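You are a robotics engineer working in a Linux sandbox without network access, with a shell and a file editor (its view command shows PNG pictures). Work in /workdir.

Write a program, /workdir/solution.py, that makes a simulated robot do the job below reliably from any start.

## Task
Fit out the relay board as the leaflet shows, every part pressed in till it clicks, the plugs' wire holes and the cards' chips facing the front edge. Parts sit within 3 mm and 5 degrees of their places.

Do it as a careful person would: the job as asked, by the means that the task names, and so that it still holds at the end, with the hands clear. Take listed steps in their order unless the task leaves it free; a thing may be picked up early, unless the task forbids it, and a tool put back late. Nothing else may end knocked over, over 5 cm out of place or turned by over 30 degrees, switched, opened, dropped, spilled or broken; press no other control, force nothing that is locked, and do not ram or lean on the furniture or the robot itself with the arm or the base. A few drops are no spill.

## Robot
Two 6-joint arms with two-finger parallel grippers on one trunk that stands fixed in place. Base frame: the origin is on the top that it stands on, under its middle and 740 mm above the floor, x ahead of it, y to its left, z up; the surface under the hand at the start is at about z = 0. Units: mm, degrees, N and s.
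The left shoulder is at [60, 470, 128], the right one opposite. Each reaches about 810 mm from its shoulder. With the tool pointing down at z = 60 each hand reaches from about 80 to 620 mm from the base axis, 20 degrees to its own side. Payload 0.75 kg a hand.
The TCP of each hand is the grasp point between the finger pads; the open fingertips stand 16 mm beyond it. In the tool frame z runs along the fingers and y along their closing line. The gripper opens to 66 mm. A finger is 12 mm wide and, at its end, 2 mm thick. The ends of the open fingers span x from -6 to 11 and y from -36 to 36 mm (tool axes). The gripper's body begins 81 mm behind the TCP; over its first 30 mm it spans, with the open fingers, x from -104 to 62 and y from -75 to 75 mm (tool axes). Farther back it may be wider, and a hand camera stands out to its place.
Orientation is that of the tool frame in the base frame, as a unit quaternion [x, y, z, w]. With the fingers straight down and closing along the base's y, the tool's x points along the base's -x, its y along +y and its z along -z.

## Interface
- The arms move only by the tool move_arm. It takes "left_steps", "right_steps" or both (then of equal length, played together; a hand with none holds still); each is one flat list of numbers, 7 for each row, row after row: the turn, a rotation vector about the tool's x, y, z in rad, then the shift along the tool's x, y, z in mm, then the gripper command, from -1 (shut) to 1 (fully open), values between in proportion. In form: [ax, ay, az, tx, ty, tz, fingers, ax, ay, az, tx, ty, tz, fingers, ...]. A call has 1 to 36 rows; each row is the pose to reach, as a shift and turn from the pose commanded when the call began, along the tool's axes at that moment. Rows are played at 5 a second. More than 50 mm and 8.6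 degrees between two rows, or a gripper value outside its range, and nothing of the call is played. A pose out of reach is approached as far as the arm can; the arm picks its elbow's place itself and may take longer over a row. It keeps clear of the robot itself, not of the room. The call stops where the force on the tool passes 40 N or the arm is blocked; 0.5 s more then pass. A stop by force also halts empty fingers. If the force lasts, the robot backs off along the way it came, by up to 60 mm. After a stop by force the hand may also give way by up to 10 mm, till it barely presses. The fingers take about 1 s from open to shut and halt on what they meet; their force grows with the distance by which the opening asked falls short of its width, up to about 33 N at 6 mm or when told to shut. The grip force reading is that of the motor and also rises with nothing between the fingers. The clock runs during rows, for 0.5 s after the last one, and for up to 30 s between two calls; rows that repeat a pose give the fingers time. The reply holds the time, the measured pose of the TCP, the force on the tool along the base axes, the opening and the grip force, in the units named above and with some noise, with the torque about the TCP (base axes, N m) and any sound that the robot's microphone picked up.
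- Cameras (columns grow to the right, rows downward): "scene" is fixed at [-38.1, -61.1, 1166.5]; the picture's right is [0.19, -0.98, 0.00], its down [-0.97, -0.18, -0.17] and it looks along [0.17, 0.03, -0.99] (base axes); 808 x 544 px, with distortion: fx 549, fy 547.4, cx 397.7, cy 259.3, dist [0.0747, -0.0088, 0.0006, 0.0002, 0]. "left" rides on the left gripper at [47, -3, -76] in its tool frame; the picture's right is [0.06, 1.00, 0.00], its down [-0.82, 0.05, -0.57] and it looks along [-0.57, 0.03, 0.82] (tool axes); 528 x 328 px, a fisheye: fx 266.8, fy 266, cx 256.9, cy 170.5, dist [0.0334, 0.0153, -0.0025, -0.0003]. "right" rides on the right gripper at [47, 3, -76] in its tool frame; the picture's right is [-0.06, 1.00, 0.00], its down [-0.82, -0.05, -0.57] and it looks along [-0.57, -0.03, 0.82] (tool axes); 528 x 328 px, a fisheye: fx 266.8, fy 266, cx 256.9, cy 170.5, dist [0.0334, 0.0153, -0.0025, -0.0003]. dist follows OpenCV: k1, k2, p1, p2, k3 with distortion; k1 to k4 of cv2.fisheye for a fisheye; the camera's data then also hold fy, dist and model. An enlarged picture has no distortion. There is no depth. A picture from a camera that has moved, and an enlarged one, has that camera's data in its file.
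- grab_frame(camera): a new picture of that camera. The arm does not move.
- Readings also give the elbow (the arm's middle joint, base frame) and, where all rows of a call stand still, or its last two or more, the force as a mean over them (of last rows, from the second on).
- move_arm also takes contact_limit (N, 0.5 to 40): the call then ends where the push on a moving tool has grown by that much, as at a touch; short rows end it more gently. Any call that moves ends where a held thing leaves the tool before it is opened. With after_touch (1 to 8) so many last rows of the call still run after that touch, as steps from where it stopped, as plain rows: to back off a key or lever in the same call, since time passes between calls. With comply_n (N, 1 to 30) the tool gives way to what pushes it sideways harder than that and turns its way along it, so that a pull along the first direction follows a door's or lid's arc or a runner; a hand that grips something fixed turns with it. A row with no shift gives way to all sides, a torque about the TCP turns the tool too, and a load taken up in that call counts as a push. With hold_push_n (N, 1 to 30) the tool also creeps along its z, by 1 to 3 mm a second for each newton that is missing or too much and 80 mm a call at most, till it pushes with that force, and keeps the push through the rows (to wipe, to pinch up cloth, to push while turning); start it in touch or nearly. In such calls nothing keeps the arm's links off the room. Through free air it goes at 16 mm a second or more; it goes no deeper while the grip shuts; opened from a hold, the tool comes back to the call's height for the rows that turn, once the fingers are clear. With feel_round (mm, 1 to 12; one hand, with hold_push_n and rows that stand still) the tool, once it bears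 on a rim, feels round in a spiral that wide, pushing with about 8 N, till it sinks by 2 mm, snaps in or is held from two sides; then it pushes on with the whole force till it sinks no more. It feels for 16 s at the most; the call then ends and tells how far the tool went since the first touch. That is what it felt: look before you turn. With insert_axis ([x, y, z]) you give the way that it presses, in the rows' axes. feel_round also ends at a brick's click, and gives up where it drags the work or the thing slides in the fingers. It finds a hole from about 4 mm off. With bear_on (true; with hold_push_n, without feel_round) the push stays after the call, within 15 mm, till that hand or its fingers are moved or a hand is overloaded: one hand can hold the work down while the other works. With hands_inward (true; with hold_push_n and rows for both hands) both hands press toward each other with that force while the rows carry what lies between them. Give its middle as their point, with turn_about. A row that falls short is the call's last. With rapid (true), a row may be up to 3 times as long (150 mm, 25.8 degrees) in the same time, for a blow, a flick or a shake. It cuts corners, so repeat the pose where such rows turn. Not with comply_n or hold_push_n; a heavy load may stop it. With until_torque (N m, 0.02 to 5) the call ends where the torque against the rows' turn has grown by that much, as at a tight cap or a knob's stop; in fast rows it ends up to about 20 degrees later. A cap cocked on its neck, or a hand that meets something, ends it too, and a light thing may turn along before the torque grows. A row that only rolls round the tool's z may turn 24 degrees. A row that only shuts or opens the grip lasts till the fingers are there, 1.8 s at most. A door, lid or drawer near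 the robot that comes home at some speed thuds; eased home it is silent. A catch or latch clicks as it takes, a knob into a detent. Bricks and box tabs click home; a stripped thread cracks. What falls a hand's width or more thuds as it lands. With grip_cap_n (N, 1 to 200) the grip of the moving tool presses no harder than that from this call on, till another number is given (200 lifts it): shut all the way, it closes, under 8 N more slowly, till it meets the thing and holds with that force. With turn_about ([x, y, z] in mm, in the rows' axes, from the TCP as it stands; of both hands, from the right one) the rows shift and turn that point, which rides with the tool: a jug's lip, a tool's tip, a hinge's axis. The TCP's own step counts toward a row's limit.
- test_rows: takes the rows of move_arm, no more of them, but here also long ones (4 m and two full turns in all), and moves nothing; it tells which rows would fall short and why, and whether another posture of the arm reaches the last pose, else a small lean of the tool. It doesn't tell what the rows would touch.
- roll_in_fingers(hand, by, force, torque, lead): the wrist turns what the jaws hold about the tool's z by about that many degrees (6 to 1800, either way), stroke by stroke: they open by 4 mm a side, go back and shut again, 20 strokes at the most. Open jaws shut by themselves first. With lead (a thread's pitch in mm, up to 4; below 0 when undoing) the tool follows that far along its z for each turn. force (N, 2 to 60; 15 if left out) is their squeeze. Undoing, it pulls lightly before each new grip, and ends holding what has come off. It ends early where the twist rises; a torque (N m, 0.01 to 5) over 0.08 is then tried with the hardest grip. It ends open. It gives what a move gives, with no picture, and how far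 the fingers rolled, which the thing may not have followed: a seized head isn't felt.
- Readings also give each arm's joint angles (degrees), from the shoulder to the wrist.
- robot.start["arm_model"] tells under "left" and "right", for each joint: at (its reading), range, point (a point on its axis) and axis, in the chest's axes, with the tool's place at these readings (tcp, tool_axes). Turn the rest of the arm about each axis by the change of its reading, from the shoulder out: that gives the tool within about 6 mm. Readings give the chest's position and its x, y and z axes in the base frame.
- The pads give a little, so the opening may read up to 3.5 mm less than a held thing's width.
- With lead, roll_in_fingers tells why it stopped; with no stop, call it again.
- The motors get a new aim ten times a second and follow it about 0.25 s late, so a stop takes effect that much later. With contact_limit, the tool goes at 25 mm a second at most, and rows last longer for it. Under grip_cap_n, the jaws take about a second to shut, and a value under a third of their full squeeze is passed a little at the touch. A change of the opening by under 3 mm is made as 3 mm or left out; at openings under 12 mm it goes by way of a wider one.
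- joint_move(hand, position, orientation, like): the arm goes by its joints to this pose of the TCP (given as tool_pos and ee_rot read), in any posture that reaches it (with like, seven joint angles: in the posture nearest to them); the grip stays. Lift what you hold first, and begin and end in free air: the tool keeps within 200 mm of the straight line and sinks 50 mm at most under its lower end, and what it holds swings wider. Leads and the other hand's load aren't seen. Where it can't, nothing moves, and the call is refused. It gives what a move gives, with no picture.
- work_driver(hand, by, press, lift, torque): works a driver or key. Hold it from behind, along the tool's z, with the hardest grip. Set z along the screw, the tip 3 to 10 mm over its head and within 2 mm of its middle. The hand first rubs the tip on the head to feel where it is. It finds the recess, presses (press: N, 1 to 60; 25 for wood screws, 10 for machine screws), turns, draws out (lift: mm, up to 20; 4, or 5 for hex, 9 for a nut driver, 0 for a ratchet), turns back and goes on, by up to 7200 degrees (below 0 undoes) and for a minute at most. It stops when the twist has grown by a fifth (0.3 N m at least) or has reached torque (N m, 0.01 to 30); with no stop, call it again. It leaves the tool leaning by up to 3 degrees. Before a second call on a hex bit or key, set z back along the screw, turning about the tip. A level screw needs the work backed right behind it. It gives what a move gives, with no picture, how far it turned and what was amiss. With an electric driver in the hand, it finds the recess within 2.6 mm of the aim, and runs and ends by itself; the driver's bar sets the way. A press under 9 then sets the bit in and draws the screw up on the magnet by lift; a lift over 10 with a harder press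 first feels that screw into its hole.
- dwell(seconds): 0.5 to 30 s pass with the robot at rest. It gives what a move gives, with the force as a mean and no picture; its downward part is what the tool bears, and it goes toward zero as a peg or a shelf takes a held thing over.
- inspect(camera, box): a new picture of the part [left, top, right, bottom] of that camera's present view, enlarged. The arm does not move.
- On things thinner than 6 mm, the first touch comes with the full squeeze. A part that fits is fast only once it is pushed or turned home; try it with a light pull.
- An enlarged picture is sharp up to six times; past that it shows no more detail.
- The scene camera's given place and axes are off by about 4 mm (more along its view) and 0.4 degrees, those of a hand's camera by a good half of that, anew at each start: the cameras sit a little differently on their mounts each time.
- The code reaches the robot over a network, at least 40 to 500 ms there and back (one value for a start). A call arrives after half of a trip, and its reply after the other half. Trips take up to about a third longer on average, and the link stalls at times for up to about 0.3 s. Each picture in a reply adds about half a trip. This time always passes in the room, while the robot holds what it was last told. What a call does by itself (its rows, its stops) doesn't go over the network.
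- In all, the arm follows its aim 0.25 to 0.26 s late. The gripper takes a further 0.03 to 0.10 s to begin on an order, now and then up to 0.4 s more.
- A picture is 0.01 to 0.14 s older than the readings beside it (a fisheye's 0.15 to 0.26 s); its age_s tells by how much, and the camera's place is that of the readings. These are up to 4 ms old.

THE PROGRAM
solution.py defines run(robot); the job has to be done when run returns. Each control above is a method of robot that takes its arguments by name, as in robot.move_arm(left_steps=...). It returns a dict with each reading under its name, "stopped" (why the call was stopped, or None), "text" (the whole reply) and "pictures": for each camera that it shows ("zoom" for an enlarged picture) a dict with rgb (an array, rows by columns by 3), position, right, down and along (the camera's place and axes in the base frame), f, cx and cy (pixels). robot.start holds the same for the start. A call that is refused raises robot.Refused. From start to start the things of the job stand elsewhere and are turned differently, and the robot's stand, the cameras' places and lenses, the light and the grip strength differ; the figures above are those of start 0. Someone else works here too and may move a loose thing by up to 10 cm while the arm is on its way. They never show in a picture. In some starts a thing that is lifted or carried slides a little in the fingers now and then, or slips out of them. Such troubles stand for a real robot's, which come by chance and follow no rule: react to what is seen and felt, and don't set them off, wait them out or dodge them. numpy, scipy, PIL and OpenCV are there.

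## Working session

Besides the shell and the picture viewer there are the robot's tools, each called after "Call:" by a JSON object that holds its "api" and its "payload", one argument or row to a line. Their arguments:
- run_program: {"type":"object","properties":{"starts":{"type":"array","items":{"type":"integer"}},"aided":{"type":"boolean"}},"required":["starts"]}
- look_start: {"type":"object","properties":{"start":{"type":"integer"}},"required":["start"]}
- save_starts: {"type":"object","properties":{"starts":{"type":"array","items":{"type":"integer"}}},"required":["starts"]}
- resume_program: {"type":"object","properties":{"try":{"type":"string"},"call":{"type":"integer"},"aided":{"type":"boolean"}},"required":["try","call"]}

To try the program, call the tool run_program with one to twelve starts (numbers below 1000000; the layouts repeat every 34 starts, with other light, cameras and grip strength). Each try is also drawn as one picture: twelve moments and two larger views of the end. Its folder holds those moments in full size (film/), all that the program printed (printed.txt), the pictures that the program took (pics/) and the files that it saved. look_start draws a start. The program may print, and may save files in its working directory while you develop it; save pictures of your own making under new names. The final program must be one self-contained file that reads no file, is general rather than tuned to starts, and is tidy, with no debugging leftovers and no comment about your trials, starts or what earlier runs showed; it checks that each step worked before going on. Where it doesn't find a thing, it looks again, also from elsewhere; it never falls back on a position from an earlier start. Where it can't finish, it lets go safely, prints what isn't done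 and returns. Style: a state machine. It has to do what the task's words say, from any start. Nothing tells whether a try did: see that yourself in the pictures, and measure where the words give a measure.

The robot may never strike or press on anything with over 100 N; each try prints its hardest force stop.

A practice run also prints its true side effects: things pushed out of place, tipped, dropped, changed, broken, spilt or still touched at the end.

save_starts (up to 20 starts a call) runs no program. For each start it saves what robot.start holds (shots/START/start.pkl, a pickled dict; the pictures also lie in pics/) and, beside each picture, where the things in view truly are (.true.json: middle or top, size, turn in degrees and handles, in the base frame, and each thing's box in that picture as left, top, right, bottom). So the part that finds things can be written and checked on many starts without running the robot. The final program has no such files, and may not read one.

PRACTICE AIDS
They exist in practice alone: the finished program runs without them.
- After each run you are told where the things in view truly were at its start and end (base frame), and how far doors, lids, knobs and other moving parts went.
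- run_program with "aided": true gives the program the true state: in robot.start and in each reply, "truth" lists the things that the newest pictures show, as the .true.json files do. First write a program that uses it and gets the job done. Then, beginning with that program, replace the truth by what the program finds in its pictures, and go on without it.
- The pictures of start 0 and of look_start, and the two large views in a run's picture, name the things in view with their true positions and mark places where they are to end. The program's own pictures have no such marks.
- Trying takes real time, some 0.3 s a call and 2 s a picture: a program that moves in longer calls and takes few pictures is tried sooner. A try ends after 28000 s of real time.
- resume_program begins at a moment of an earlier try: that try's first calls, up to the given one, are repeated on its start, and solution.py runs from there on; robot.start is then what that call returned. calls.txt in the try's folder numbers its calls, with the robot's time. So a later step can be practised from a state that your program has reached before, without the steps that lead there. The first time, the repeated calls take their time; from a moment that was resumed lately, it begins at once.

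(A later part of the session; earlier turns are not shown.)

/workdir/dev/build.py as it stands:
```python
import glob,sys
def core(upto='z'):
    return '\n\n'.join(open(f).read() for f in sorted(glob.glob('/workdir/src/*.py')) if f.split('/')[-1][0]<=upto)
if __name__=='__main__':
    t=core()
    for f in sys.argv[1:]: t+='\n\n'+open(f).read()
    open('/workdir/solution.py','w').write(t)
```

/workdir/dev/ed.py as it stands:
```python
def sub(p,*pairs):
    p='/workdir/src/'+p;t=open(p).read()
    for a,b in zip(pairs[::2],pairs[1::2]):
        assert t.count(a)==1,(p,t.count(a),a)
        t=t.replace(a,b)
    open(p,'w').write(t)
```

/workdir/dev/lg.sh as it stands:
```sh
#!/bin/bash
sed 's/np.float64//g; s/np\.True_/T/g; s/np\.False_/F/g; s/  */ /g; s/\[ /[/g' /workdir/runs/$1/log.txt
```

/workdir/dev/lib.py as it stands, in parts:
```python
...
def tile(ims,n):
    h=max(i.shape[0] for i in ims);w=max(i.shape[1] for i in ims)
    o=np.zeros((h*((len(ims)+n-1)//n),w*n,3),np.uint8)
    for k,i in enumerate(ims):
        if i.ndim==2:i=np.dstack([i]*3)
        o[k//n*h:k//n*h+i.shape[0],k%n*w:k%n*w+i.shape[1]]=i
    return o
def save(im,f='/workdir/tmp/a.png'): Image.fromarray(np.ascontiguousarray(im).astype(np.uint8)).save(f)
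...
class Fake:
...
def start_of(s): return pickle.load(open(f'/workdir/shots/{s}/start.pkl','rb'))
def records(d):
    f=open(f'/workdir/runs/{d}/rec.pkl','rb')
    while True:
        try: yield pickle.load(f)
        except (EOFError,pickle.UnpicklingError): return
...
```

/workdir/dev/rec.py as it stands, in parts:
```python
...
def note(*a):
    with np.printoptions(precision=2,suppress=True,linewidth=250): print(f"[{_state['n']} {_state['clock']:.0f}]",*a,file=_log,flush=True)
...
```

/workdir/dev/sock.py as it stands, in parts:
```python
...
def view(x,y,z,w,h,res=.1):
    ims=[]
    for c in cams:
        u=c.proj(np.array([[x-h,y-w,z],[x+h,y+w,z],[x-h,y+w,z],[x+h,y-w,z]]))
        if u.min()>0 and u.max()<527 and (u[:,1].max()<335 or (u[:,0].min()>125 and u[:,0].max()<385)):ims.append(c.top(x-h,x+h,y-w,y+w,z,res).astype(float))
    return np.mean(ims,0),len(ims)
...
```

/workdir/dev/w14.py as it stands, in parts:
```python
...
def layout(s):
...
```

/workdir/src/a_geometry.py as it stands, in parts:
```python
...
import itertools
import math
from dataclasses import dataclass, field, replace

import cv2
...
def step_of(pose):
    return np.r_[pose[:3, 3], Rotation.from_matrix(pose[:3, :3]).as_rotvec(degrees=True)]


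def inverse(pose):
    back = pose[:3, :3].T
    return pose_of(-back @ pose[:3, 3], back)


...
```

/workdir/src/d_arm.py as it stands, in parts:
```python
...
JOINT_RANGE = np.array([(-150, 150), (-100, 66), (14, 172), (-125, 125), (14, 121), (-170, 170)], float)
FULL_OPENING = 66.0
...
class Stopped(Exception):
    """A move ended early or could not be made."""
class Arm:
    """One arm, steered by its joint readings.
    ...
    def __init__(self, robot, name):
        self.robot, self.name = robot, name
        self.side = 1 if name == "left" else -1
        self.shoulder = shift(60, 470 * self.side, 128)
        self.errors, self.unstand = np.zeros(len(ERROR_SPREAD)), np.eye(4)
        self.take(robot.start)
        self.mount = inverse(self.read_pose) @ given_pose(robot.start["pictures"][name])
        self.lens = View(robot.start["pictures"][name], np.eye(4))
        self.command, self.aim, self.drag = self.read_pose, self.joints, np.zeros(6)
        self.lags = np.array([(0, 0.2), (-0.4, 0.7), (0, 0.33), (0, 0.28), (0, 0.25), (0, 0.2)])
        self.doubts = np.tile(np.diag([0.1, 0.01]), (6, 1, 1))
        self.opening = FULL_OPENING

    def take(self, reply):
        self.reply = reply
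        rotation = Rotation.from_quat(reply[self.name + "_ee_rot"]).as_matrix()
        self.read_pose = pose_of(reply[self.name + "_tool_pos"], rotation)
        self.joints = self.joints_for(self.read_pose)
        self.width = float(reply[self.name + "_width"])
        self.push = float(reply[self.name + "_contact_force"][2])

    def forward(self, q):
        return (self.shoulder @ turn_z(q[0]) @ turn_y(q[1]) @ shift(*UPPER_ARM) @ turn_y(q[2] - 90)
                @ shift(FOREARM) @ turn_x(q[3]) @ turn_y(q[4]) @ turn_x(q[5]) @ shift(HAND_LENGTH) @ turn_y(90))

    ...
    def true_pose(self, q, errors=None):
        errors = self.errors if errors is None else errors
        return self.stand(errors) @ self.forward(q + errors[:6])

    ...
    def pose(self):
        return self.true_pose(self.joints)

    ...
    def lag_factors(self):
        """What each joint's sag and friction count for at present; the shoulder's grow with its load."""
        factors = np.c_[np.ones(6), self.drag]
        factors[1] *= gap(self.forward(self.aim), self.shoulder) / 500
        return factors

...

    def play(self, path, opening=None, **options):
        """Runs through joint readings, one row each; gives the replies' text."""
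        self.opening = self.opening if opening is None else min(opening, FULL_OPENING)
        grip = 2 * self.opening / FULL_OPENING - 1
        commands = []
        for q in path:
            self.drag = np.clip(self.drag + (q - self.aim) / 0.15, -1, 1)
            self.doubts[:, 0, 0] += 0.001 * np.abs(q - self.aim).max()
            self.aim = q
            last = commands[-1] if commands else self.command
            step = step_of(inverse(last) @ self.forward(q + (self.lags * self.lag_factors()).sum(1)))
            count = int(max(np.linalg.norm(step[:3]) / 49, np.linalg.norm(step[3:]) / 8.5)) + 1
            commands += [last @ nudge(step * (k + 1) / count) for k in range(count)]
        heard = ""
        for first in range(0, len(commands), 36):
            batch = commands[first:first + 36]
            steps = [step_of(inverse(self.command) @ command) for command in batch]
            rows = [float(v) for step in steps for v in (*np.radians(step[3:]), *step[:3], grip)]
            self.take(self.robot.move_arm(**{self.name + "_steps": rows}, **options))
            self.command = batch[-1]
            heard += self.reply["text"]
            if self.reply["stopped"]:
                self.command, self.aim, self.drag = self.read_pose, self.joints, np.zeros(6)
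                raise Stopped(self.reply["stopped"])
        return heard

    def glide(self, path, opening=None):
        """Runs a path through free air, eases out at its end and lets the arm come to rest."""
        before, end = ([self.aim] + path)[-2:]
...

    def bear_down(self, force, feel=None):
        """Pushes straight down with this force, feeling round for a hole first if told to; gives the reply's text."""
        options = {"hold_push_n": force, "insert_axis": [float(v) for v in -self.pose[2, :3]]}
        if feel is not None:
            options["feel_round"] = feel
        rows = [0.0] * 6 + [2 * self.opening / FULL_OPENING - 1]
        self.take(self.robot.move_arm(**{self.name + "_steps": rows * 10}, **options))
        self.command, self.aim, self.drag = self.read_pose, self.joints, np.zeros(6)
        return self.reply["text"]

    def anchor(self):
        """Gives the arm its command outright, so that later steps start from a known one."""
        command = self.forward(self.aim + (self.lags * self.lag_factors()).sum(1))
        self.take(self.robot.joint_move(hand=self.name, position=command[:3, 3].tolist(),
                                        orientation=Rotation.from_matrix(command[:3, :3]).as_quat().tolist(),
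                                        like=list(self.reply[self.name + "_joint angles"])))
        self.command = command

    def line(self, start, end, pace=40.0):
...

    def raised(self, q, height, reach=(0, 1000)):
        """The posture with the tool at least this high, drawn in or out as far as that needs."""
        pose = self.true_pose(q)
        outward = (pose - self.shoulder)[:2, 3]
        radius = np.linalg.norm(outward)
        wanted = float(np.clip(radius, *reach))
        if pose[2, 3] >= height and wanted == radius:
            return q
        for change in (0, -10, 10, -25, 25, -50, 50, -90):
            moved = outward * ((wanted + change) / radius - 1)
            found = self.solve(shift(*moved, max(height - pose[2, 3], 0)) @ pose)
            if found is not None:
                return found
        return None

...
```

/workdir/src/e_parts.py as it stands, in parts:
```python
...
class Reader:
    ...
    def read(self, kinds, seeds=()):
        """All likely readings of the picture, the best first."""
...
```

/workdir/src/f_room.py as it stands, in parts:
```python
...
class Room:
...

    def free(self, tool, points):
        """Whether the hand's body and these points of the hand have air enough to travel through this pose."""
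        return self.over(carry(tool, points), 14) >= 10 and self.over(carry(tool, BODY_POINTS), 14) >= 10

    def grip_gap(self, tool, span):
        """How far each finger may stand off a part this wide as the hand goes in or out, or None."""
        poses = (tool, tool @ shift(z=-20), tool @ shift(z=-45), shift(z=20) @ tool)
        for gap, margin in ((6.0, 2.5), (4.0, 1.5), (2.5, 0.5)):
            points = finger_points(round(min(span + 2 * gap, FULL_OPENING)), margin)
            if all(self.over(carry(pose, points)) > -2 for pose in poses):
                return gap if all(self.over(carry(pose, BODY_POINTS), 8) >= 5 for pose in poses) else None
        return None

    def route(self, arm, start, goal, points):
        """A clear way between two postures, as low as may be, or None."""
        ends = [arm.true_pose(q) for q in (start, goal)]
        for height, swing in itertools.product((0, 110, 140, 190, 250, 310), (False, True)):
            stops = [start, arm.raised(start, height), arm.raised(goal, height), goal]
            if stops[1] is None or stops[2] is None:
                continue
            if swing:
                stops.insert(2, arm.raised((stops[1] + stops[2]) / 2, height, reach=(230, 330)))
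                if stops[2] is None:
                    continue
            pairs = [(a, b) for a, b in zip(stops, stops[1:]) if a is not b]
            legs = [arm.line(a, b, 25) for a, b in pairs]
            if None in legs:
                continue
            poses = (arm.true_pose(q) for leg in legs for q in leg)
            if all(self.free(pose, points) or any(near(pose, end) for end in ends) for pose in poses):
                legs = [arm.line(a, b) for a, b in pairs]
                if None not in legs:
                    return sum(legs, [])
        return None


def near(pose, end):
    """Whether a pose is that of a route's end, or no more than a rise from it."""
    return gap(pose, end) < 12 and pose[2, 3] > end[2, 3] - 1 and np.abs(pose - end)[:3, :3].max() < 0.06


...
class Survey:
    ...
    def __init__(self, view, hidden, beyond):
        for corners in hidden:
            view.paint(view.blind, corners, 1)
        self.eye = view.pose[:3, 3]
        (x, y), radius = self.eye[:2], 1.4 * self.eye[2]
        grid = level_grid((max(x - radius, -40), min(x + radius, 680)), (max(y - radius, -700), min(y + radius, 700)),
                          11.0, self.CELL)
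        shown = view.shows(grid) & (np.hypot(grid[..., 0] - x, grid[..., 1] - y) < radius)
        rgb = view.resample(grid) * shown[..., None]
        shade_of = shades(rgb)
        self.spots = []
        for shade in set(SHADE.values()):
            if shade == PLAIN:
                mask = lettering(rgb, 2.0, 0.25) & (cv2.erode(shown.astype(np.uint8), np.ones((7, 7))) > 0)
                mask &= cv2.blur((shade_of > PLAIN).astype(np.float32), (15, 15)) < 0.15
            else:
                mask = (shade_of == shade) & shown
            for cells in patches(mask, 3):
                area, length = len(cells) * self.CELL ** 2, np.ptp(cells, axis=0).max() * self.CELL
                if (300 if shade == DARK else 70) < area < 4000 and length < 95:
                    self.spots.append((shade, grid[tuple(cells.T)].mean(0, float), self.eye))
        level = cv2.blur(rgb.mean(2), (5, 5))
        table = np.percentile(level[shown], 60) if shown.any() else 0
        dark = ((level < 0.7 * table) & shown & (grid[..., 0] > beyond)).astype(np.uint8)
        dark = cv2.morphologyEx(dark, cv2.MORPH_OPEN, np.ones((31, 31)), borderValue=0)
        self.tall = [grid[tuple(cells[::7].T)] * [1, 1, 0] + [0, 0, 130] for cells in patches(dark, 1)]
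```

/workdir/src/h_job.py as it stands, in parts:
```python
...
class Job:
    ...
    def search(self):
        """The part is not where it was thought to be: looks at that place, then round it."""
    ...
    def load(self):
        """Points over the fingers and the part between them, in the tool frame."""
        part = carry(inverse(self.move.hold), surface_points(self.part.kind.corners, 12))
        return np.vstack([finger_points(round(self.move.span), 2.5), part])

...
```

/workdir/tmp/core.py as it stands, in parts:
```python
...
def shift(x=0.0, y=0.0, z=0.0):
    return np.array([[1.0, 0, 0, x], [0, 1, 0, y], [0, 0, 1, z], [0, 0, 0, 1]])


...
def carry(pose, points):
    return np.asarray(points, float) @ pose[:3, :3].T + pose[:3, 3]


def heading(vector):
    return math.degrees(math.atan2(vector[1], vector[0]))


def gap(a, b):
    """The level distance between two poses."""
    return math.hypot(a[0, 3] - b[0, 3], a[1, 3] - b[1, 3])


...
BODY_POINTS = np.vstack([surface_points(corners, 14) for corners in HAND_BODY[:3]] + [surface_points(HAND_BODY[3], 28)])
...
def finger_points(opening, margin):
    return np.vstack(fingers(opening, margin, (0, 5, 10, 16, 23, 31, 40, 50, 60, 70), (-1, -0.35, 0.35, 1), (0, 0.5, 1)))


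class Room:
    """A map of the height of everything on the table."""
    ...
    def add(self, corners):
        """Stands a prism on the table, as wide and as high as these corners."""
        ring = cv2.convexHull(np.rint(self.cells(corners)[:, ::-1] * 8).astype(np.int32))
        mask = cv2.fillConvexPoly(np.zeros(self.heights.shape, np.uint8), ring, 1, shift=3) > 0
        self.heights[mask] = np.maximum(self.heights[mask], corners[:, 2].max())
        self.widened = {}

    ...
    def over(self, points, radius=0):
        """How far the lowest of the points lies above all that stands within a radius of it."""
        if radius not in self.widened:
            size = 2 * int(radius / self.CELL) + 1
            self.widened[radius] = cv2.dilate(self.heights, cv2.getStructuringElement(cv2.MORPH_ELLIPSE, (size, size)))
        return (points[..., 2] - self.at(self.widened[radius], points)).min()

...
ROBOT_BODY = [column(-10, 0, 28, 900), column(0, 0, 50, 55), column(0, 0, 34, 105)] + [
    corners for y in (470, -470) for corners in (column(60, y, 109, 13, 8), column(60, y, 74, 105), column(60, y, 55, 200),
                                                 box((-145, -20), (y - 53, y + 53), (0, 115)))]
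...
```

View /workdir/start0/pics/000_scene.png

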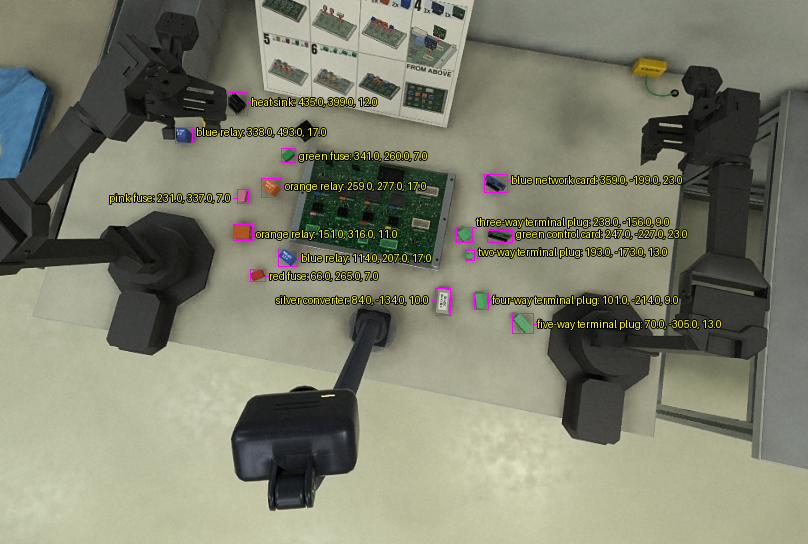

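```bash
cd /workdir/dev; cat > z1.py <<'E'
from lib import *
import re
P=pickle.load(open('../runs/011_start0/probe.pkl','rb'))
arm=Arm(Fake(start_of(0)),'left')
room=Room()
for c in ROBOT_BODY: room.add(c)
for az,z,rel,tilt,path,t in P:
    m=re.search(r'\(row (\d+): ([^;]*);',t)
    R=[gap(arm.forward(q)@shift(z=16),arm.shoulder) for q in path]
    # my limit
    mine=None
    for i,q in enumerate(path[5:],5):
        T=arm.forward(q)
        if room.over(carry(T,BODY_POINTS),8)<5 or room.over(carry(T,finger_points(23,2.5)))<-2: mine=i;break
    if m and 'joint' in m.group(2): continue
    k=int(m.group(1))-1 if m else None
    print(az,z,rel,tilt,'R %.0f..%.0f'%(R[5],R[-1]),'mine',mine and '%.0f'%R[mine],'true',k and '%.0f'%R[k],m and m.group(2)[:60],k and path[k].round(0), '<<<' if k is not None and (mine is None or mine>k) else '')
E
python z1.py
```

```text
-80 5 -90 -52 R 290..108 mine 290 true 171 the arm would meet the robot's body [-35.  11. 144. -36.  71. 162.] 
-80 5 -90 -24 R 290..87 mine 150 true 171 the arm would meet the robot's body [-53. -11. 151. -27.  54. 136.] <<<
-80 5 -90 0 R 290..87 mine 157 true 164 the arm would meet the robot's body [-80. -21. 155.  -0.  46.  90.] <<<
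-80 5 -90 24 R 290..87 mine 150 true 171 the arm would meet the robot's body [-107.  -11.  151.   27.   54.   44.] <<<
-80 5 -90 38 R 290..87 mine 150 true 171 the arm would meet the robot's body [-118.   -1.  148.   33.   62.   28.] <<<
-80 5 -45 -52 R 290..129 mine 290 true 220 the arm would meet the robot's body [-30.   2. 161. -73.  55. 160.] 
-80 5 -45 -24 R 290..108 mine 185 true 192 the arm would meet the robot's body [-54. -21. 160. -38.  39. 100.] <<<
-80 5 -45 0 R 290..87 mine 143 true 164 the arm would meet the robot's body [-80. -21. 155.  -0.  46.  45.] <<<
-80 5 -45 24 R 290..87 mine 115 true 143 the arm would meet the robot's body [-97.  -7. 147.  13.  62.  20.] <<<
-80 5 -45 38 R 290..87 mine 290 true 290 the arm would meet the robot's body [-94.  24. 109.  19.  81.  23.] <<<
-80 5 0 -24 R 290..171 mine 192 true 199 the arm would meet the robot's body [-80. -30. 166.  -0.  20.  -0.] <<<
-80 5 0 0 R 290..87 mine 143 true 129 the arm would meet the robot's body [-80. -30. 161.   0.  49.  -0.] 
-80 5 0 24 R 290..87 mine 115 true 101 the arm would meet the robot's body [-80. -12. 152.  -0.  63.  -0.] 
-80 5 0 38 R 290..87 mine 108 true 94 the arm would meet the robot's body [-80.   1. 146.   0.  71.   0.] 
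-80 5 45 -52 R 290..171 mine 290 true 220 the arm would meet the robot's body [-130.    2.  161.   73.   55. -160.] 
-80 5 45 -24 R 290..108 mine 185 true 185 the arm would meet the robot's body [-107.  -23.  161.   37.   40. -101.] 
-80 5 45 0 R 290..87 mine 143 true 157 the arm would meet the robot's body [-80. -23. 156.   0.  46. -45.] <<<
-80 5 45 24 R 290..87 mine 115 true 136 the arm would meet the robot's body [-63.  -8. 149. -12.  62. -20.] <<<
-80 5 45 38 R 290..87 mine 115 true 129 the arm would meet the robot's body [-57.   3. 143. -14.  70. -13.] <<<
-80 5 90 -52 R 290..108 mine 290 true 164 the arm would meet the robot's body [-126.   11.  145.   35.   71. -163.] 
-80 5 90 -24 R 290..87 mine 150 true 171 the arm would meet the robot's body [-107.  -11.  151.   27.   54. -136.] <<<
-80 5 90 0 R 290..87 mine 157 true 164 the arm would meet the robot's body [-80. -21. 155.   0.  46. -90.] <<<
-80 5 90 24 R 290..87 mine 150 true 171 the arm would meet the robot's body [-53. -11. 151. -27.  54. -44.] <<<
-80 5 90 38 R 290..87 mine 150 true 171 the arm would meet the robot's body [-42.  -1. 148. -33.  62. -28.] <<<
-80 5 135 -52 R 290..164 mine 290 true None None None 
-80 5 135 -24 R 290..87 mine 115 true 136 the arm would meet the robot's body [ -97.   -8.  149.   12.   62. -160.] <<<
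-80 5 135 0 R 290..87 mine 150 true 164 the arm would meet the robot's body [ -80.  -21.  155.    0.   46. -135.] <<<
-80 5 135 24 R 290..108 mine 185 true 192 the arm would meet the robot's body [-54. -21. 160. -38.  39. -80.] <<<
-80 5 135 38 R 290..115 mine 199 true 206 the arm would meet the robot's body [-40. -12. 162. -60.  45. -45.] <<<
-80 60 -180 38 R 101..87 mine 101 true 42 the arm would meet the robot's body [ 73. -60. 155.   0. 116.  -7.] <<<
-80 60 -90 -52 R 290..87 mine 129 true 150 the arm would meet the robot's body [-31.  -3. 145. -32.  83. 156.] <<<
-80 60 -90 -24 R 290..87 mine 136 true 143 the arm would meet the robot's body [-48. -27. 150. -22.  71. 131.] <<<
-80 60 -90 0 R 290..87 mine 136 true 143 the arm would meet the robot's body [-80. -36. 152.  -0.  64.  90.] <<<
-80 60 -90 24 R 290..87 mine 136 true 150 the arm would meet the robot's body [-110.  -25.  149.   22.   70.   50.] <<<
-80 60 -90 38 R 290..87 mine 129 true 157 the arm would meet the robot's body [-120.  -14.  147.   29.   76.   35.] <<<
-80 60 -45 -52 R 290..87 mine 199 true 185 the arm would meet the robot's body [-18. -20. 162. -54.  70. 141.] 
-80 60 -45 -24 R 290..87 mine 164 true 157 the arm would meet the robot's body [-47. -42. 158. -27.  61.  91.] 
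-80 60 -45 0 R 290..87 mine 122 true 143 the arm would meet the robot's body [-80. -36. 152.  -0.  64.  45.] <<<
-80 60 -45 24 R 290..87 mine 94 true 136 the arm would meet the robot's body [-97. -18. 144.  11.  76.  23.] <<<
-80 60 -45 38 R 290..87 mine 290 true 129 the arm would meet the robot's body [-103.   -7.  140.   14.   83.   16.] 
-80 60 0 -24 R 290..94 mine 171 true 129 the arm would meet the robot's body [-80. -68. 165.  -0.  59.   0.] 
-80 60 0 0 R 290..87 mine 122 true 115 the arm would meet the robot's body [-80. -44. 155.   0.  68.  -0.] 
-80 60 0 24 R 290..87 mine None true 108 the arm would meet the robot's body [-80. -21. 146.  -0.  79.  -0.] <<<
-80 60 0 38 R 290..87 mine None true 108 the arm would meet the robot's body [-80.  -7. 140.   0.  85.   0.] <<<
-80 60 45 -52 R 290..171 mine 199 true 192 the arm would meet the robot's body [-139.  -19.  162.   55.   68. -141.] 
-80 60 45 -24 R 290..87 mine 164 true 150 the arm would meet the robot's body [-115.  -43.  159.   27.   63.  -92.] 
-80 60 45 0 R 290..87 mine 122 true 136 the arm would meet the robot's body [-80. -38. 153.   0.  65. -45.] <<<
-80 60 45 24 R 290..87 mine 94 true 129 the arm would meet the robot's body [-62. -19. 145. -11.  77. -22.] <<<
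-80 60 45 38 R 290..87 mine 87 true 129 the arm would meet the robot's body [-57.  -7. 140. -14.  83. -16.] <<<
-80 60 90 -52 R 290..87 mine 122 true 150 the arm would meet the robot's body [-129.   -3.  145.   32.   83. -156.] <<<
-80 60 90 -24 R 290..87 mine 136 true 150 the arm would meet the robot's body [-110.  -25.  149.   22.   70. -130.] <<<
-80 60 90 0 R 290..87 mine 136 true 150 the arm would meet the robot's body [-80. -34. 151.   0.  63. -90.] <<<
-80 60 90 24 R 290..87 mine 136 true 143 the arm would meet the robot's body [-48. -27. 150. -22.  71. -49.] <<<
-80 60 90 38 R 290..87 mine 129 true 150 the arm would meet the robot's body [-38. -15. 148. -28.  77. -35.] <<<
-80 60 135 -52 R 290..115 mine 290 true 129 the arm would meet the robot's body [-106.    5.  135.   15.   90. -168.] 
-80 60 135 -24 R 290..87 mine 115 true 136 the arm would meet the robot's body [ -97.  -18.  144.   11.   76. -157.] <<<
-80 60 135 0 R 290..87 mine 122 true 143 the arm would meet the robot's body [ -80.  -36.  152.    0.   64. -135.] <<<
-80 60 135 24 R 290..87 mine 164 true 157 the arm would meet the robot's body [-47. -42. 158. -27.  61. -89.] 
-80 60 135 38 R 290..87 mine 178 true 178 the arm would meet the robot's body [-32. -33. 160. -44.  63. -63.] 
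-80 130 -90 -52 R 290..87 mine 115 true 87 the arm would meet the robot's body [-17. -22. 146. -22. 104. 157.] 
-80 130 -90 -24 R 290..87 mine 129 true None None None 
-80 130 -90 0 R 290..87 mine 94 true None None None 
-80 130 -90 24 R 290..87 mine 129 true 87 the arm would meet the robot's body [-125.  -45.  146.   17.   97.   44.] 
-80 130 -90 38 R 290..87 mine 122 true 94 the arm would meet the robot's body [-135.  -34.  145.   21.  100.   33.] 
-80 130 -45 -52 R 290..87 mine 185 true 150 the arm would meet the robot's body [ -4. -39. 156. -43.  95. 130.] 
-80 130 -45 -24 R 290..87 mine 157 true 94 the arm would meet the robot's body [-17. -60. 150. -23.  97. 106.] 
-80 130 -45 0 R 290..87 mine 101 true None None None 
-80 130 -45 24 R 290..87 mine None true None None None 
-80 130 -45 38 R 290..87 mine 290 true None None None 
-80 130 0 -52 R 269..171 mine 220 true None None None 
-80 130 0 -24 R 290..94 mine 157 true None None None 
-80 130 0 0 R 290..87 mine None true None None None 
-80 130 0 24 R 290..87 mine None true None None None 
-80 130 0 38 R 290..87 mine None true None None None 
-80 130 45 -52 R 290..171 mine 185 true None None None 
-80 130 45 -24 R 290..87 mine 150 true 101 the arm would meet the robot's body [-138.  -59.  150.   23.   94. -102.] 
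-80 130 45 0 R 290..87 mine 101 true None None None 
-80 130 45 24 R 290..87 mine None true None None None 
-80 130 45 38 R 290..87 mine None true None None None 
-80 130 90 -52 R 290..87 mine 115 true 101 the arm would meet the robot's body [-139.  -21.  145.   24.  103. -154.] 
-80 130 90 -24 R 290..87 mine 129 true 87 the arm would meet the robot's body [-125.  -45.  146.   17.   97. -136.] 
-80 130 90 0 R 290..87 mine 94 true None None None 
-80 130 90 24 R 290..87 mine 129 true None None None 
-80 130 90 38 R 290..87 mine 122 true None None None 
-80 130 135 -52 R 290..87 mine 290 true None None None 
-80 130 135 -24 R 290..87 mine None true None None None 
-80 130 135 0 R 290..87 mine 94 true None None None 
-80 130 135 24 R 290..87 mine 157 true 94 the arm would meet the robot's body [-17. -60. 150. -23.  97. -74.] 
-80 130 135 38 R 290..87 mine 178 true 122 the arm would meet the robot's body [ -7. -51. 153. -33.  97. -60.] 
-30 5 -135 -24 R 290..87 mine 122 true 136 the arm would meet the robot's body [-13.  -8. 149. -12.  62. 160.] <<<
-30 5 -135 0 R 290..87 mine 150 true 164 the arm would meet the robot's body [-30. -21. 155.  -0.  46. 135.] <<<
-30 5 -135 24 R 290..108 mine 185 true 199 the arm would meet the robot's body [-54. -20. 159.  38.  38.  81.] <<<
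-30 5 -90 -24 R 290..87 mine 150 true 171 the arm would meet the robot's body [ -3. -11. 151. -27.  54. 136.] <<<
-30 5 -90 0 R 290..87 mine 157 true 171 the arm would meet the robot's body [-30. -19. 154.  -0.  46.  90.] <<<
-30 5 -90 24 R 290..87 mine 157 true 171 the arm would meet the robot's body [-57. -11. 151.  27.  54.  44.] <<<
-30 5 -45 -24 R 290..108 mine 185 true 199 the arm would meet the robot's body [ -6. -20. 159. -38.  38.  99.] <<<
-30 5 -45 0 R 290..87 mine 143 true 171 the arm would meet the robot's body [-30. -19. 154.  -0.  46.  45.] <<<
-30 5 -45 24 R 290..87 mine 115 true 143 the arm would meet the robot's body [-47.  -7. 147.  13.  62.  20.] <<<
-30 5 0 -24 R 290..171 mine 192 true 206 the arm would meet the robot's body [-30. -28. 165.  -0.  19.   0.] <<<
-30 5 0 0 R 290..87 mine 143 true 129 the arm would meet the robot's body [-30. -30. 161.   0.  49.  -0.] 
-30 5 0 24 R 290..87 mine 115 true 108 the arm would meet the robot's body [-30. -10. 151.  -0.  63.  -0.] 
-30 5 45 -24 R 290..108 mine 185 true 199 the arm would meet the robot's body [-54. -20. 159.  38.  38. -99.] <<<
-30 5 45 0 R 290..87 mine 143 true 171 the arm would meet the robot's body [-30. -19. 154.   0.  46. -45.] <<<
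-30 5 45 24 R 290..87 mine 122 true 136 the arm would meet the robot's body [-13.  -8. 149. -12.  62. -20.] <<<
-30 5 90 -24 R 290..87 mine 157 true 171 the arm would meet the robot's body [ -57.  -11.  151.   27.   54. -136.] <<<
-30 5 90 0 R 290..87 mine 157 true 171 the arm would meet the robot's body [-30. -19. 154.   0.  46. -90.] <<<
-30 5 90 24 R 290..87 mine 150 true 171 the arm would meet the robot's body [ -3. -11. 151. -27.  54. -44.] <<<
-30 5 135 -24 R 290..87 mine 115 true 143 the arm would meet the robot's body [ -47.   -7.  147.   13.   62. -160.] <<<
-30 5 135 0 R 290..87 mine 150 true 171 the arm would meet the robot's body [ -30.  -19.  154.    0.   46. -135.] <<<
-30 5 135 24 R 290..108 mine 185 true 199 the arm would meet the robot's body [ -6. -20. 159. -38.  38. -81.] <<<
```

```bash
cd /workdir; cat runs/010_start*/log.txt runs/009*/log.txt | grep TEXT | sed 's/^\[[0-9 ]*\] TEXT //' | sed 's/[-0-9.]\+/N/g' | sort | uniq -c | sort -rn | cut -c1-420 | head -30; python -c "
import pickle
P=pickle.load(open('runs/011_start0/probe.pkl','rb'))
print(set(p[5] for p in P if 'short' not in p[5]))"; cat dev/w14.py; cat dev/ed.py
```

```text
    299 stops so far: N, the hardest at N N
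     26 stops so far: N
     16 stops so far: N, the hardest at N N | stopped in row N (right hand): the arm was blocked (hand on something outside); the commanded pose is now the measured one
     13 heard: snap
     12 the right tool went since the first touch: [N, N, N] | heard: snap | stopped in row N (right hand): it sank and bears again, or is held from two sides; the commanded pose is now the measured one
     10 the left tool went since the first touch: [N, N, N] | heard: snap | stopped in row N (left hand): it sank and bears again, or is held from two sides; the commanded pose is now the measured one
     10 left hand out of reach, approached as far as the arm can: row N (row N: the arm would meet the robot's body; short by N mm and N degrees)
      8 stops so far: N, the hardest at N N | stopped in row N (right hand): the force on the tool passed its limit at N N (the readings are from after the stop); the commanded pose is now the measured one
      6 left hand out of reach, approached as far as the arm can: row N (row N: joint N at its end (N is at the shoulder); short by N mm and N degrees)
      4 the right tool went since the first touch: [N, N, N]
      3 the right tool went since the first touch: [N, N, N] | stopped in row N (right hand): it sank and bears again, or is held from two sides; the commanded pose is now the measured one
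      2 stops so far: N | stopped in row N (right hand): the arm was blocked (hand on something outside); the commanded pose is now the measured one
      1 the left tool went since the first touch: [N, N, N]
      1 stopped in row N (right hand): the force on the tool passed its limit at N N (the readings are from after the stop); the commanded pose is now the measured one
      1 stopped in row N (left hand): the force on the tool passed its limit at N N (the readings are from after the stop); the commanded pose is now the measured one
      1 heard: pop
{'every row is in reach'}
from w3 import *
dump=lambda **k:None
def layout(s):
    st=start_of(s);job=Job(Fake(st));p=st['pictures']['scene'];v=View(p,given_pose(p))
    f=f'../tmp/lay{s}.pkl'
    if not os.path.exists(f):pickle.dump((find_board(v)[0],find_leaflet(v)[0]),open(f,'wb'))
    job.board,job.leaflet=pickle.load(open(f,'rb'));job.furnish([box((545,700),(400,650),(0,130))])
    T=json.load(open(f'../shots/{s}/pics/000_scene.true.json'));T=T if isinstance(T,list) else T['things']
    for t in T:
        k=KINDS[kname(t['name'])];r=k.rests[0] if t['tilt']<5 else min(k.rests[1:],key=lambda r:abs(carry(r,k.corners)[:,2].max()-t['foot_top_z'][1])+abs(r[2,2])*9)
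        job.loose.append(Part(k,shift(*t['centre'][:2])@turn_z(t['yaw']-90)@r))
    return job
if __name__=='__main__':
  for s in map(int,sys.argv[1:]):
    job=layout(s);t0=time.process_time();o=[]
    for so in SOCKETS:
        seat=job.board@so.seat();P=sorted((p for p in job.loose if p.kind.name==so.takes),key=lambda p:(not p.upright,gap(p.pose,seat)))
        if not P:continue
        p=P[0];w=''
        for i in range(6):
            pl=Planner(job.arms,job.room(p),p,seat,job.rng);m=pl.next_move()
            if m is None:w+='NONE'+str(len(pl.fits));break
            if os.environ.get('V')==so.name:print(p.middle.round(),p.pose[:3,2],'->',m.target[:3,3].round(),m.target[:3,2],m.arm.name,m.hold[:3,2],round(m.cost,1),len(pl.fits),[(f.arm.name[0],round(f.span),round(f.cost,1)) for f in pl.fits[:6]])
            a=m.arm;job.part,job.move,job.held=p,m,True
            r=job.airspace().route(a,a.solve(shift(z=LIFT)@p.pose@m.hold),a.solve(shift(z=LIFT)@m.target@m.hold),job.load());job.held=False
            r2=job.airspace().route(a,a.solve(facing((260,480*a.side,230),0,0)),a.solve(p.pose@m.hold@shift(z=-STAND_OFF)),OPEN_HAND)
            w+=(a.name[0].upper() if m.inserts else a.name[0])+'!'*(r is None)+'?'*(r2 is None);p.pose=m.target
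            if m.inserts:job.loose.remove(p);job.mounted[so.name]=p;w+=str(round(math.degrees(math.acos(min(1,-m.hold[2,2])))) or '');break
        o.append(w)
    print(s,f'{time.process_time()-t0:.0f}s',' '.join(o))
def sub(p,*pairs):
    p='/workdir/src/'+p;t=open(p).read()
    for a,b in zip(pairs[::2],pairs[1::2]):
        assert t.count(a)==1,(p,t.count(a),a)
        t=t.replace(a,b)
    open(p,'w').write(t)
```

```bash
cd /workdir; dev/lg.sh 010_start0 | grep -v "read\|found\|STATE\|left \|right " | tail -75 | cut -c1-230
```

```text
[5 7] board [255. 51.] 0.8739798665046692 leaflet [468.07 134.81] 0.575608
[6 7] tips 0.9759036144578314 [0.92 -3.75 -4.14 0. 0. 0. ]
[33 56] tips 0.9397590361445783 [-0.54 0.57 0.47 0. 0. 0. ]
[178 339] missing []
[181 350] pre [(F, 1144, (0.95), (0.86)), (T, 1144, (0.95), (0.86)), (T, 1143, (0.95), (0.86))] [-0.42 -0.46 -0. ]
[183 356] at grasp [-0.97 1.42 -1.5 ] 4.1
[184 357] width 33.1 34.0 32.8
[187 360] hold heat sink 0.96 [0.4 0.05 -0.11] [0.33 0.28 -0.57]
[189 368] hold heat sink 0.99 [-0.03 -0.02 0.05] [0.02 -0.02 0.01]
[191 373] set [-0.65 -0.28 -0.24 0.13 -0.08 0.09] 4.0
[197 382] pre [(T, 1423, (0.84), (0.96)), (T, 1423, (0.84), (0.96)), (F, 1367, (0.84), (0.96))] [-0.59 -0.41 0. ]
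[199 388] at grasp [1.94 0.07 1.17] 2.5
[200 390] width 29.2 30.0 33.3
[203 393] hold heat sink 0.94 [0.22 0.07 -0.5 ] [0.17 -0.06 0.76]
[206 399] hold heat sink 0.93 [-0.03 -0.05 0.06] [0.14 0. 0.1 ]
[208 404] set [-1.6 -0.91 0.57 -0.18 0.55 -0.2 ] 3.4
[214 412] pre [(T, 800, (0.68), (0.85)), (T, 800, (0.68), (0.85)), (T, 796, (0.68), (0.85))] [-0.52 0.39 0. ]
[216 418] at grasp [0.03 0.04 0.43] 3.1
[217 420] width 29.2 30.0 32.7
[220 423] hold heat sink 0.91 [-0.1 0.04 -0.19] [0.28 -0.13 0.03]
[222 428] hold heat sink 0.86 [0.06 0.01 -0. ] [-0.01 0.03 -0.06]
[223 428] hover [1.45 1.51 61.79 -0.04 0.05 0.19]
[224 431] hover [-0.56 -0.56 39.22 -0.19 -0.01 -0.25]
[225 433] press rim [-0.22 0.53 20.36 0.11 0.03 -0.28] [1.9, 0.1, 5.7] 29.2
[226 452] press 3 [0.29 1.47 -0.42 -1.4 0.42 -0.69] [3.9, -14.5, 6.8] 29.2
[227 455] TEXT heard: snap
[227 455] press 3 [0.47 1.03 -2.77 -2.25 -0.34 -0.63] [-6.5, -1.0, 30.6] 29.2
[227 455] MOUNTED Q1 True
[230 459] TEXT heard: pop
[230 459] before anchor [-1.84 -2.93 -2.09 -1.12 0.99 -0.36] [1. -1. -1. 1. 1. -0.86]
[231 460] after anchor [-0.1 -1.75 -0.72 -0.12 -0.07 -0.3 ]
[236 468] pre [(T, 1301, (0.82), (0.91)), (T, 1301, (0.82), (0.91)), (F, 1229, (0.82), (0.91))] [0.79 -0.69 0. ]
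[238 474] at grasp [-0.56 0.48 0.49] 3.8
[239 476] width 29.2 30.0 32.9
[242 479] hold heat sink 0.96 [0.36 0.08 -0.23] [0.15 -0.03 0.11]
[246 489] hold heat sink 0.97 [-0.05 -0.03 0.12] [0.03 0.01 -0.01]
[248 495] set [0.55 1.22 0.34 0.19 -0.4 0.01] 4.7
[254 503] pre [(T, 825, (0.71), (0.86)), (T, 825, (0.71), (0.86)), (T, 824, (0.7), (0.86))] [-0.56 -0.26 0. ]
[256 509] at grasp [-0.25 -0.7 -0.11] 2.8
[257 511] width 29.2 30.0 33.2
[260 513] hold heat sink 0.91 [-0.26 0.06 -0.23] [0.03 -0.11 0.05]
[262 520] hold heat sink 0.83 [0.06 -0. -0.01] [0.01 0. 0.02]
[263 520] hover [0.03 0.81 61.43 0.17 0.14 -0.37]
[264 523] hover [-0.58 -0.27 39.32 -0.05 0.17 -0.16]
[265 525] press rim [-0.14 -0.62 22.58 -0.2 -0.13 -0.31] [0.5, -1.2, 13.3] 29.2
[266 532] press 3 [0.6 -3.67 -1.87 -0.71 -0.29 -0.49] [-2.1, 2.3, 0.3] 29.2
[266 532] MOUNTED Q2 True
[269 536] before anchor [0.13 -0.93 -0.57 0.02 0.12 -0.01] [0.54 -1. -1. 0.24 1. -0.24]
[270 537] after anchor [0.04 -1. -0.25 0.03 -0.13 -0.09]
[276 547] pre [(T, 1396, (0.98), 1.0), (T, 1396, (0.99), 1.0)] [-0.61 -0.13 0. ]
[278 553] at grasp [0.2 1.01 0.24] 3.7
[279 555] width 49.7 50.8 32.3
[282 558] hold converter 0.89 [0.76 -0.13 -1.33] [0.16 -0.8 0.32]
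[285 563] hold converter 0.94 [-0.11 -0. 0.01] [0.04 0.14 0.01]
[286 563] hover [-1.08 0.87 52.74 0.31 0.34 -0.36]
[287 566] hover [0.23 2.7 12.88 0.79 -0.48 0.33]
[288 568] press rim [-0.74 0.33 2.95 0.01 -0.09 0.29] [5.4, 10.5, 1.2] 49.7
[289 577] press 3 [-1.39 -0.56 0.19 -2.42 1.55 0.1 ] [-1.6, -2.5, -1.4] 49.7
[289 577] MOUNTED DC-DC True
[292 581] before anchor [0.16 -0.82 -1.07 -0.36 0.57 0.13] [0.58 -1. -1. 0.07 1. -0.34]
[293 582] after anchor [0.18 -0.74 -1.02 -0.37 0.44 0.16]
```

```bash
cd /workdir/dev; cat > z2.py <<'E'
from lib import *
for e in records('010_start0'):
    if e['kind']=='call' and 225<=e['n']<=232:
        r=e['r'];print(e['n'],e['name'],{k:(v if 'steps' not in k else np.round(v[-7:],2).tolist()) for k,v in e['k'].items() if k not in('like','orientation')});print('   ',r.get('left_tool_pos'),r.get('left_contact_force'),r.get('left_width'),[ (t['name'],t['centre'],t['tilt']) for t in r.get('truth',[]) if 'heat' in t['name']])
E
python z2.py; ls ../runs/010_start0 ../runs/010_start0/film; cat ../runs/010_start0/printed.txt
```

```text
225 move_arm {'left_steps': [-0.0, 0.0, -0.01, -1.15, 1.03, 19.68, -1.0]}
    [332.8, 158.2, 78.6] [1.9, 0.1, 5.7] 29.2 [('heat sink', [435.0, 399.0, 12.0], 90)]
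226 move_arm {'left_steps': [0.0, 0.0, 0.0, 0.0, 0.0, 0.0, -1.0], 'hold_push_n': 28, 'insert_axis': [-0.0036679430952061896, -0.006700331811608686, 0.9999708254479549], 'feel_round': 3}
    [334.0, 159.9, 57.9] [3.9, -14.5, 6.8] 29.2 [('heat sink', [435.0, 399.0, 12.0], 90)]
227 move_arm {'left_steps': [0.0, 0.0, 0.0, 0.0, 0.0, 0.0, -1.0], 'hold_push_n': 28, 'insert_axis': [-0.010363620382191704, 0.019665933560267124, 0.9997528926838756]}
    [333.9, 160.0, 55.6] [-6.5, -1.0, 30.6] 29.2 [('heat sink', [435.0, 399.0, 12.0], 90)]
228 move_arm {'left_steps': [0.01, -0.02, 0.0, -2.66, -3.39, -7.75, 0.27]}
    [338.3, 165.9, 45.4] [-0.1, -6.0, 3.1] 42.5 [('heat sink', [435.0, 399.0, 12.0], 90)]
229 move_arm {'left_steps': [0.01, -0.01, 0.0, -0.87, -2.46, -36.1, 0.27]}
    [336.3, 166.3, 66.5] [1.5, -9.9, -9.6] 43.2 [('heat sink', [435.0, 399.0, 12.0], 90)]
230 move_arm {'left_steps': [0.0, 0.0, 0.01, 1.26, -1.28, -46.41, 0.27]}
    [344.1, 177.5, 114.1] [0.5, -1.0, -4.6] 41.8 [('heat sink', [435.0, 399.0, 12.0], 90)]
231 joint_move {'hand': 'left', 'position': [336.5130350457803, 161.0153805671088, 145.9975656585743]}
    [335.0, 164.2, 129.6] [-0.1, -1.4, -5.4] 41.8 [('heat sink', [435.0, 399.0, 12.0], 90)]
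232 move_arm {'left_steps': [0.0, 0.0, 0.0, 0.0, 0.0, 0.0, 1.0]}
    [334.9, 163.8, 131.0] [0.9, -0.9, -5.3] 65.9 [('heat sink', [435.0, 399.0, 12.0], 90)]
../runs/010_start0:
calls.txt
film
film.png
log.txt
pics
printed.txt
rec.pkl
solution.py

../runs/010_start0/film:
00_0s.png
01_18s.png
02_45s.png
03_69s.png
04_101s.png
05_128s.png
06_185s.png
07_235s.png
08_298s.png
09_373s.png
10_479s.png
11_591s.png
Not fitted: K2, K3, K1, K4, CONTROL, NETWORK, F1, F2, F3, F4, X1, X2, X3, X4
cpu 27 clock 590.8 calls 297
```

```bash
cd /workdir/dev; cat > e1.py <<'E'
from ed import sub
sub('d_arm.py',
'''    def play(self, path, opening=None, **options):
        """Runs through joint readings, one row each; gives the replies' text."""
        self.opening = self.opening if opening is None else min(opening, FULL_OPENING)
        grip = 2 * self.opening / FULL_OPENING - 1
        commands = []
''','''    def command_for(self, q):
        return self.forward(q + (self.lags * self.lag_factors()).sum(1))

    def rows(self, steps):
        grip = 2 * self.opening / FULL_OPENING - 1
        return {self.name + "_steps": [float(v) for step in steps for v in (*np.radians(step[3:]), *step[:3], grip)]}

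    def send(self, steps, **options):
        """One call of rows; gives why it stopped, after which the command is the measured pose."""
        self.take(self.robot.move_arm(**self.rows(steps), **options))
        self.sounds += re.findall("snap|pop", " ".join(re.findall("heard:.*", self.reply["text"])))
        if self.reply["stopped"]:
            self.command, self.aim, self.drag = self.read_pose, self.joints, np.zeros(6)
        return self.reply["stopped"]

    def passes(self, path):
        """Whether the robot lets the arm take this path."""
        picks = np.unique(np.linspace(0, len(path) - 1, 36).round().astype(int))
        try:
            reply = self.robot.test_rows(**self.rows(step_of(inverse(self.command) @ self.forward(path[i])) for i in picks))
        except self.robot.Refused:
            return False
        note('test', len(path), reply['text'][-160:]) if 'short' in reply['text'] else 0
        return "fall short" not in reply["text"]

    def play(self, path, opening=None):
        """Runs through joint readings, one row each."""
        self.opening = self.opening if opening is None else min(opening, FULL_OPENING)
        commands = []
''',
'''self.forward(q + (self.lags * self.lag_factors()).sum(1)))
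            count''','''self.command_for(q))
            count''',
'''        heard = ""
        for first in range(0, len(commands), 36):
            batch = commands[first:first + 36]
            steps = [step_of(inverse(self.command) @ command) for command in batch]
            rows = [float(v) for step in steps for v in (*np.radians(step[3:]), *step[:3], grip)]
            self.take(self.robot.move_arm(**{self.name + "_steps": rows}, **options))
            self.command = batch[-1]
            heard += self.reply["text"]
            if self.reply["stopped"]:
                self.command, self.aim, self.drag = self.read_pose, self.joints, np.zeros(6)
                raise Stopped(self.reply["stopped"])
        return heard
''','''        for first in range(0, len(commands), 36):
            batch = commands[first:first + 36]
            if self.send([step_of(inverse(self.command) @ command) for command in batch]):
                raise Stopped(self.reply["stopped"])
            if "out of reach" in self.reply["text"]:
                self.lose_track()
                raise Stopped("the arm fell short")
            self.command = batch[-1]

    def lose_track(self):
        """Takes the command to be that which would hold the arm where it is."""
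        self.aim, self.drag = self.joints, np.zeros(6)
        self.command = self.command_for(self.joints)
''',
'''    def bear_down(self, force, feel=None):
        """Pushes straight down with this force, feeling round for a hole first if told to; gives the reply's text."""
        options = {"hold_push_n": force, "insert_axis": [float(v) for v in -self.pose[2, :3]]}
        if feel is not None:
            options["feel_round"] = feel
        rows = [0.0] * 6 + [2 * self.opening / FULL_OPENING - 1]
        self.take(self.robot.move_arm(**{self.name + "_steps": rows * 10}, **options))
        self.command, self.aim, self.drag = self.read_pose, self.joints, np.zeros(6)
        return self.reply["text"]

    def anchor(self):
        """Gives the arm its command outright, so that later steps start from a known one."""
        command = self.forward(self.aim + (self.lags * self.lag_factors()).sum(1))
        self.take(self.robot.joint_move(hand=self.name, position=command[:3, 3].tolist(),
                                        orientation=Rotation.from_matrix(command[:3, :3]).as_quat().tolist(),
                                        like=list(self.reply[self.name + "_joint angles"])))
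        self.command = command
''','''    def feel_in(self, width):
        """Feels round for the hole under what the hand holds, and pushes that down into it."""
        down = [float(v) for v in -self.pose[2, :3]]
        if not self.send(np.zeros((10, 6)), hold_push_n=30, feel_round=width, insert_axis=down):
            self.bear_down(4)

    def bear_down(self, force):
        """Pushes slowly straight down till the push has grown by this much, then leaves off."""
        down = np.r_[-self.pose[2, :3], 0, 0, 0]
        if not self.send([down * depth for depth in np.arange(2, force + 16, 2)], contact_limit=force):
            self.lose_track()

    def anchor(self):
        """Gives the arm its command outright, so that later steps start from a known one."""
        command = self.command_for(self.aim)
        try:
            self.take(self.robot.joint_move(hand=self.name, position=command[:3, 3].tolist(),
                                            orientation=Rotation.from_matrix(command[:3, :3]).as_quat().tolist(),
                                            like=list(self.reply[self.name + "_joint angles"])))
            self.command = command
        except self.robot.Refused:
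            pass
''',
'''        self.opening = FULL_OPENING

''','''        self.opening, self.sounds = FULL_OPENING, []

''',
'''    def raised(self''','''    def swing(self, start, end, pace=40.0):
        """Joint readings on the way between two of them with all joints turning evenly."""
        poses = [self.forward(q) for q in np.linspace(start, end, 5)]
        steps = np.array([step_of(inverse(a) @ b) for a, b in zip(poses, poses[1:])])
        rows = np.maximum(np.linalg.norm(steps[:, :3], axis=1) / pace, np.linalg.norm(steps[:, 3:], axis=1) / 7.0)
        return list(np.linspace(start, end, int(max(4 * rows.max(), np.abs(end - start).max() / 10)) + 2)[1:])

    def raised(self''')
sub('a_geometry.py','import math\n','import math\nimport re\n')
t=open('/workdir/src/f_room.py').read()
a=t.index('    def free(self');b=t.index('    def grip_gap')
t=t[:a]+'''    def free(self, tool, points, side=14, below=10):
        """Whether the hand's body and these points of the hand have that much air at this pose."""
        return all(self.over(carry(tool, some), side) >= below for some in (points, BODY_POINTS))

'''+t[b:]
a=t.index('    def route(self');b=t.index('def near(')
t=t[:a]+'''    def routes(self, arm, start, goal, points):
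        """Clear ways between two postures: first the straight and low ones, then ways round."""
        ends = [arm.true_pose(q) for q in (start, goal)]

        def clear(pose):
            return (self.free(pose, points) or any(near(pose, end) for end in ends)
                    or min(gap(pose, end) for end in ends) < 60 and self.free(pose, points, 6, 5))

        def leg(join, a, b):
            fine = [] if a is b else join(a, b, 20)
            if not fine:
                return fine
            coarse_first = fine[len(fine) // 2::4] + fine
            return join(a, b) if all(clear(arm.true_pose(q)) for q in coarse_first) else None

        levels = []
        for height in (0, 110, 140, 190, 250, 310):
            a, b = arm.raised(start, height), arm.raised(goal, height)
            if a is None or b is None or levels and a is levels[-1][1] and b is levels[-1][2]:
                continue
            up, down = leg(arm.line, start, a), leg(arm.line, b, goal)
            if up is not None and down is not None:
                levels.append((up, a, b, down))
                for join in (arm.line, arm.swing):
                    across = leg(join, a, b)
                    if across is not None:
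                        yield up + across + down or [goal]
        rng = np.random.default_rng(0)
        for attempt in range(150 * bool(levels)):
            up, a, b, down = levels[attempt % len(levels)]
            via = a + (b - a) * rng.uniform(0.2, 0.8) + rng.normal(0, (12, 15, 15, 15, 15, 25)) * (0.5 + attempt / 100)
            via = via.clip(JOINT_RANGE[:, 0] + 5, JOINT_RANGE[:, 1] - 5)
            if arm.true_pose(via)[2, 2] < -0.5 and self.free(arm.true_pose(via), points):
                out = leg(arm.swing, a, via)
                back = out and leg(arm.swing, via, b)
                if back:
                    yield up + out + back + down


'''+t[b:]
open('/workdir/src/f_room.py','w').write(t)
sub('f_room.py','''        self.eye = view.pose[:3, 3]
        (x, y), radius = self.eye[:2], 1.4 * self.eye[2]
''','''        self.eye = view.pose[:3, 3]
        (x, y), radius = self.eye[:2].clip((0, -660), (640, 660)), 1.4 * self.eye[2]
''')
E
python e1.py; sed -i 's/r=job.airspace().route(\(.*\));job.held/r=next(job.airspace().routes(\1),None);job.held/; s/r2=job.airspace().route(\(.*\))$/r2=next(job.airspace().routes(\1),None)/' w14.py; (python w14.py 3 7 8 13 16 17 &  python w14.py 26 27 29 33 4 1; wait)
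```

```text
3 14s lL R L8 lL24 L llR R rR lL lL llR16 lL24 R rR rlR R
7 10s llL R L L16 L L24 rR R llL llL lR8 llL24 R8 rR R R
8 9s lL L16 L L L L R rR lL lL llL llL lL rrR16 R R
13 10s llL L L L L lL R R llL llL llL llL L24 rR24 rR16 R
16 11s llL R L lL lL lL16 NONE13 R lL llL llL lL8 rR16 rrR R R
17 12s llL R24 L lL L L llL8 R lL llL lL llL L rrR24 L16 R
26 16s llL R L L L llL8 rR R8 lL lL llL llL R16 rR llL R
27 12s llL R L8 L24 L lR R rrR lL llL lL16 llL24 R8 rR R R
29 9s llR R L8 lL24 L lR R rrR lL lL lL16 llR16 R16 rrR rR R
33 12s llL R L llL lL lL R R llL llL lL llL rR24 R24 R16 R
4 14s llL R L llL L lL8 rR R llL llL llL lL8 llL rR8 rR R
1 8s lL R L lL lL lL16 R rR lL llL llL lL8 llL rrR R R
```

```bash
cd /workdir/dev; cat > z3.py <<'E'
from w14 import *
job=layout(16)
for p in job.loose:
    if 'card' in p.kind.name: print(p.kind.name,p.middle,p.upright,carry(inverse(job.board),p.middle),heading(p.pose[:,1])-heading(job.board[:,0]))
print(job.board[:2,3],heading(job.board[:,0]))
r=job.room();h=np.clip(r.heights*4,0,255).astype(np.uint8)[::-1,::-1]
h=h[150:430,200:650]
st=start_of(16)['pictures']['scene']['rgb']
save(tile([cv2.resize(h,None,fx=1.8,fy=1.8,interpolation=0),cv2.resize(st[100:380,200:650],None,fx=1.8,fy=1.8)],2))
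E
python z3.py
```

```text
control card [ 319.   -202.      4.66] False [  16.   -196.    -19.34] 109.0
network card [ 404. -347.   23.] True [ 101. -341.   -1.] -92.99999999999999
[303.  -6.] 0.0
```

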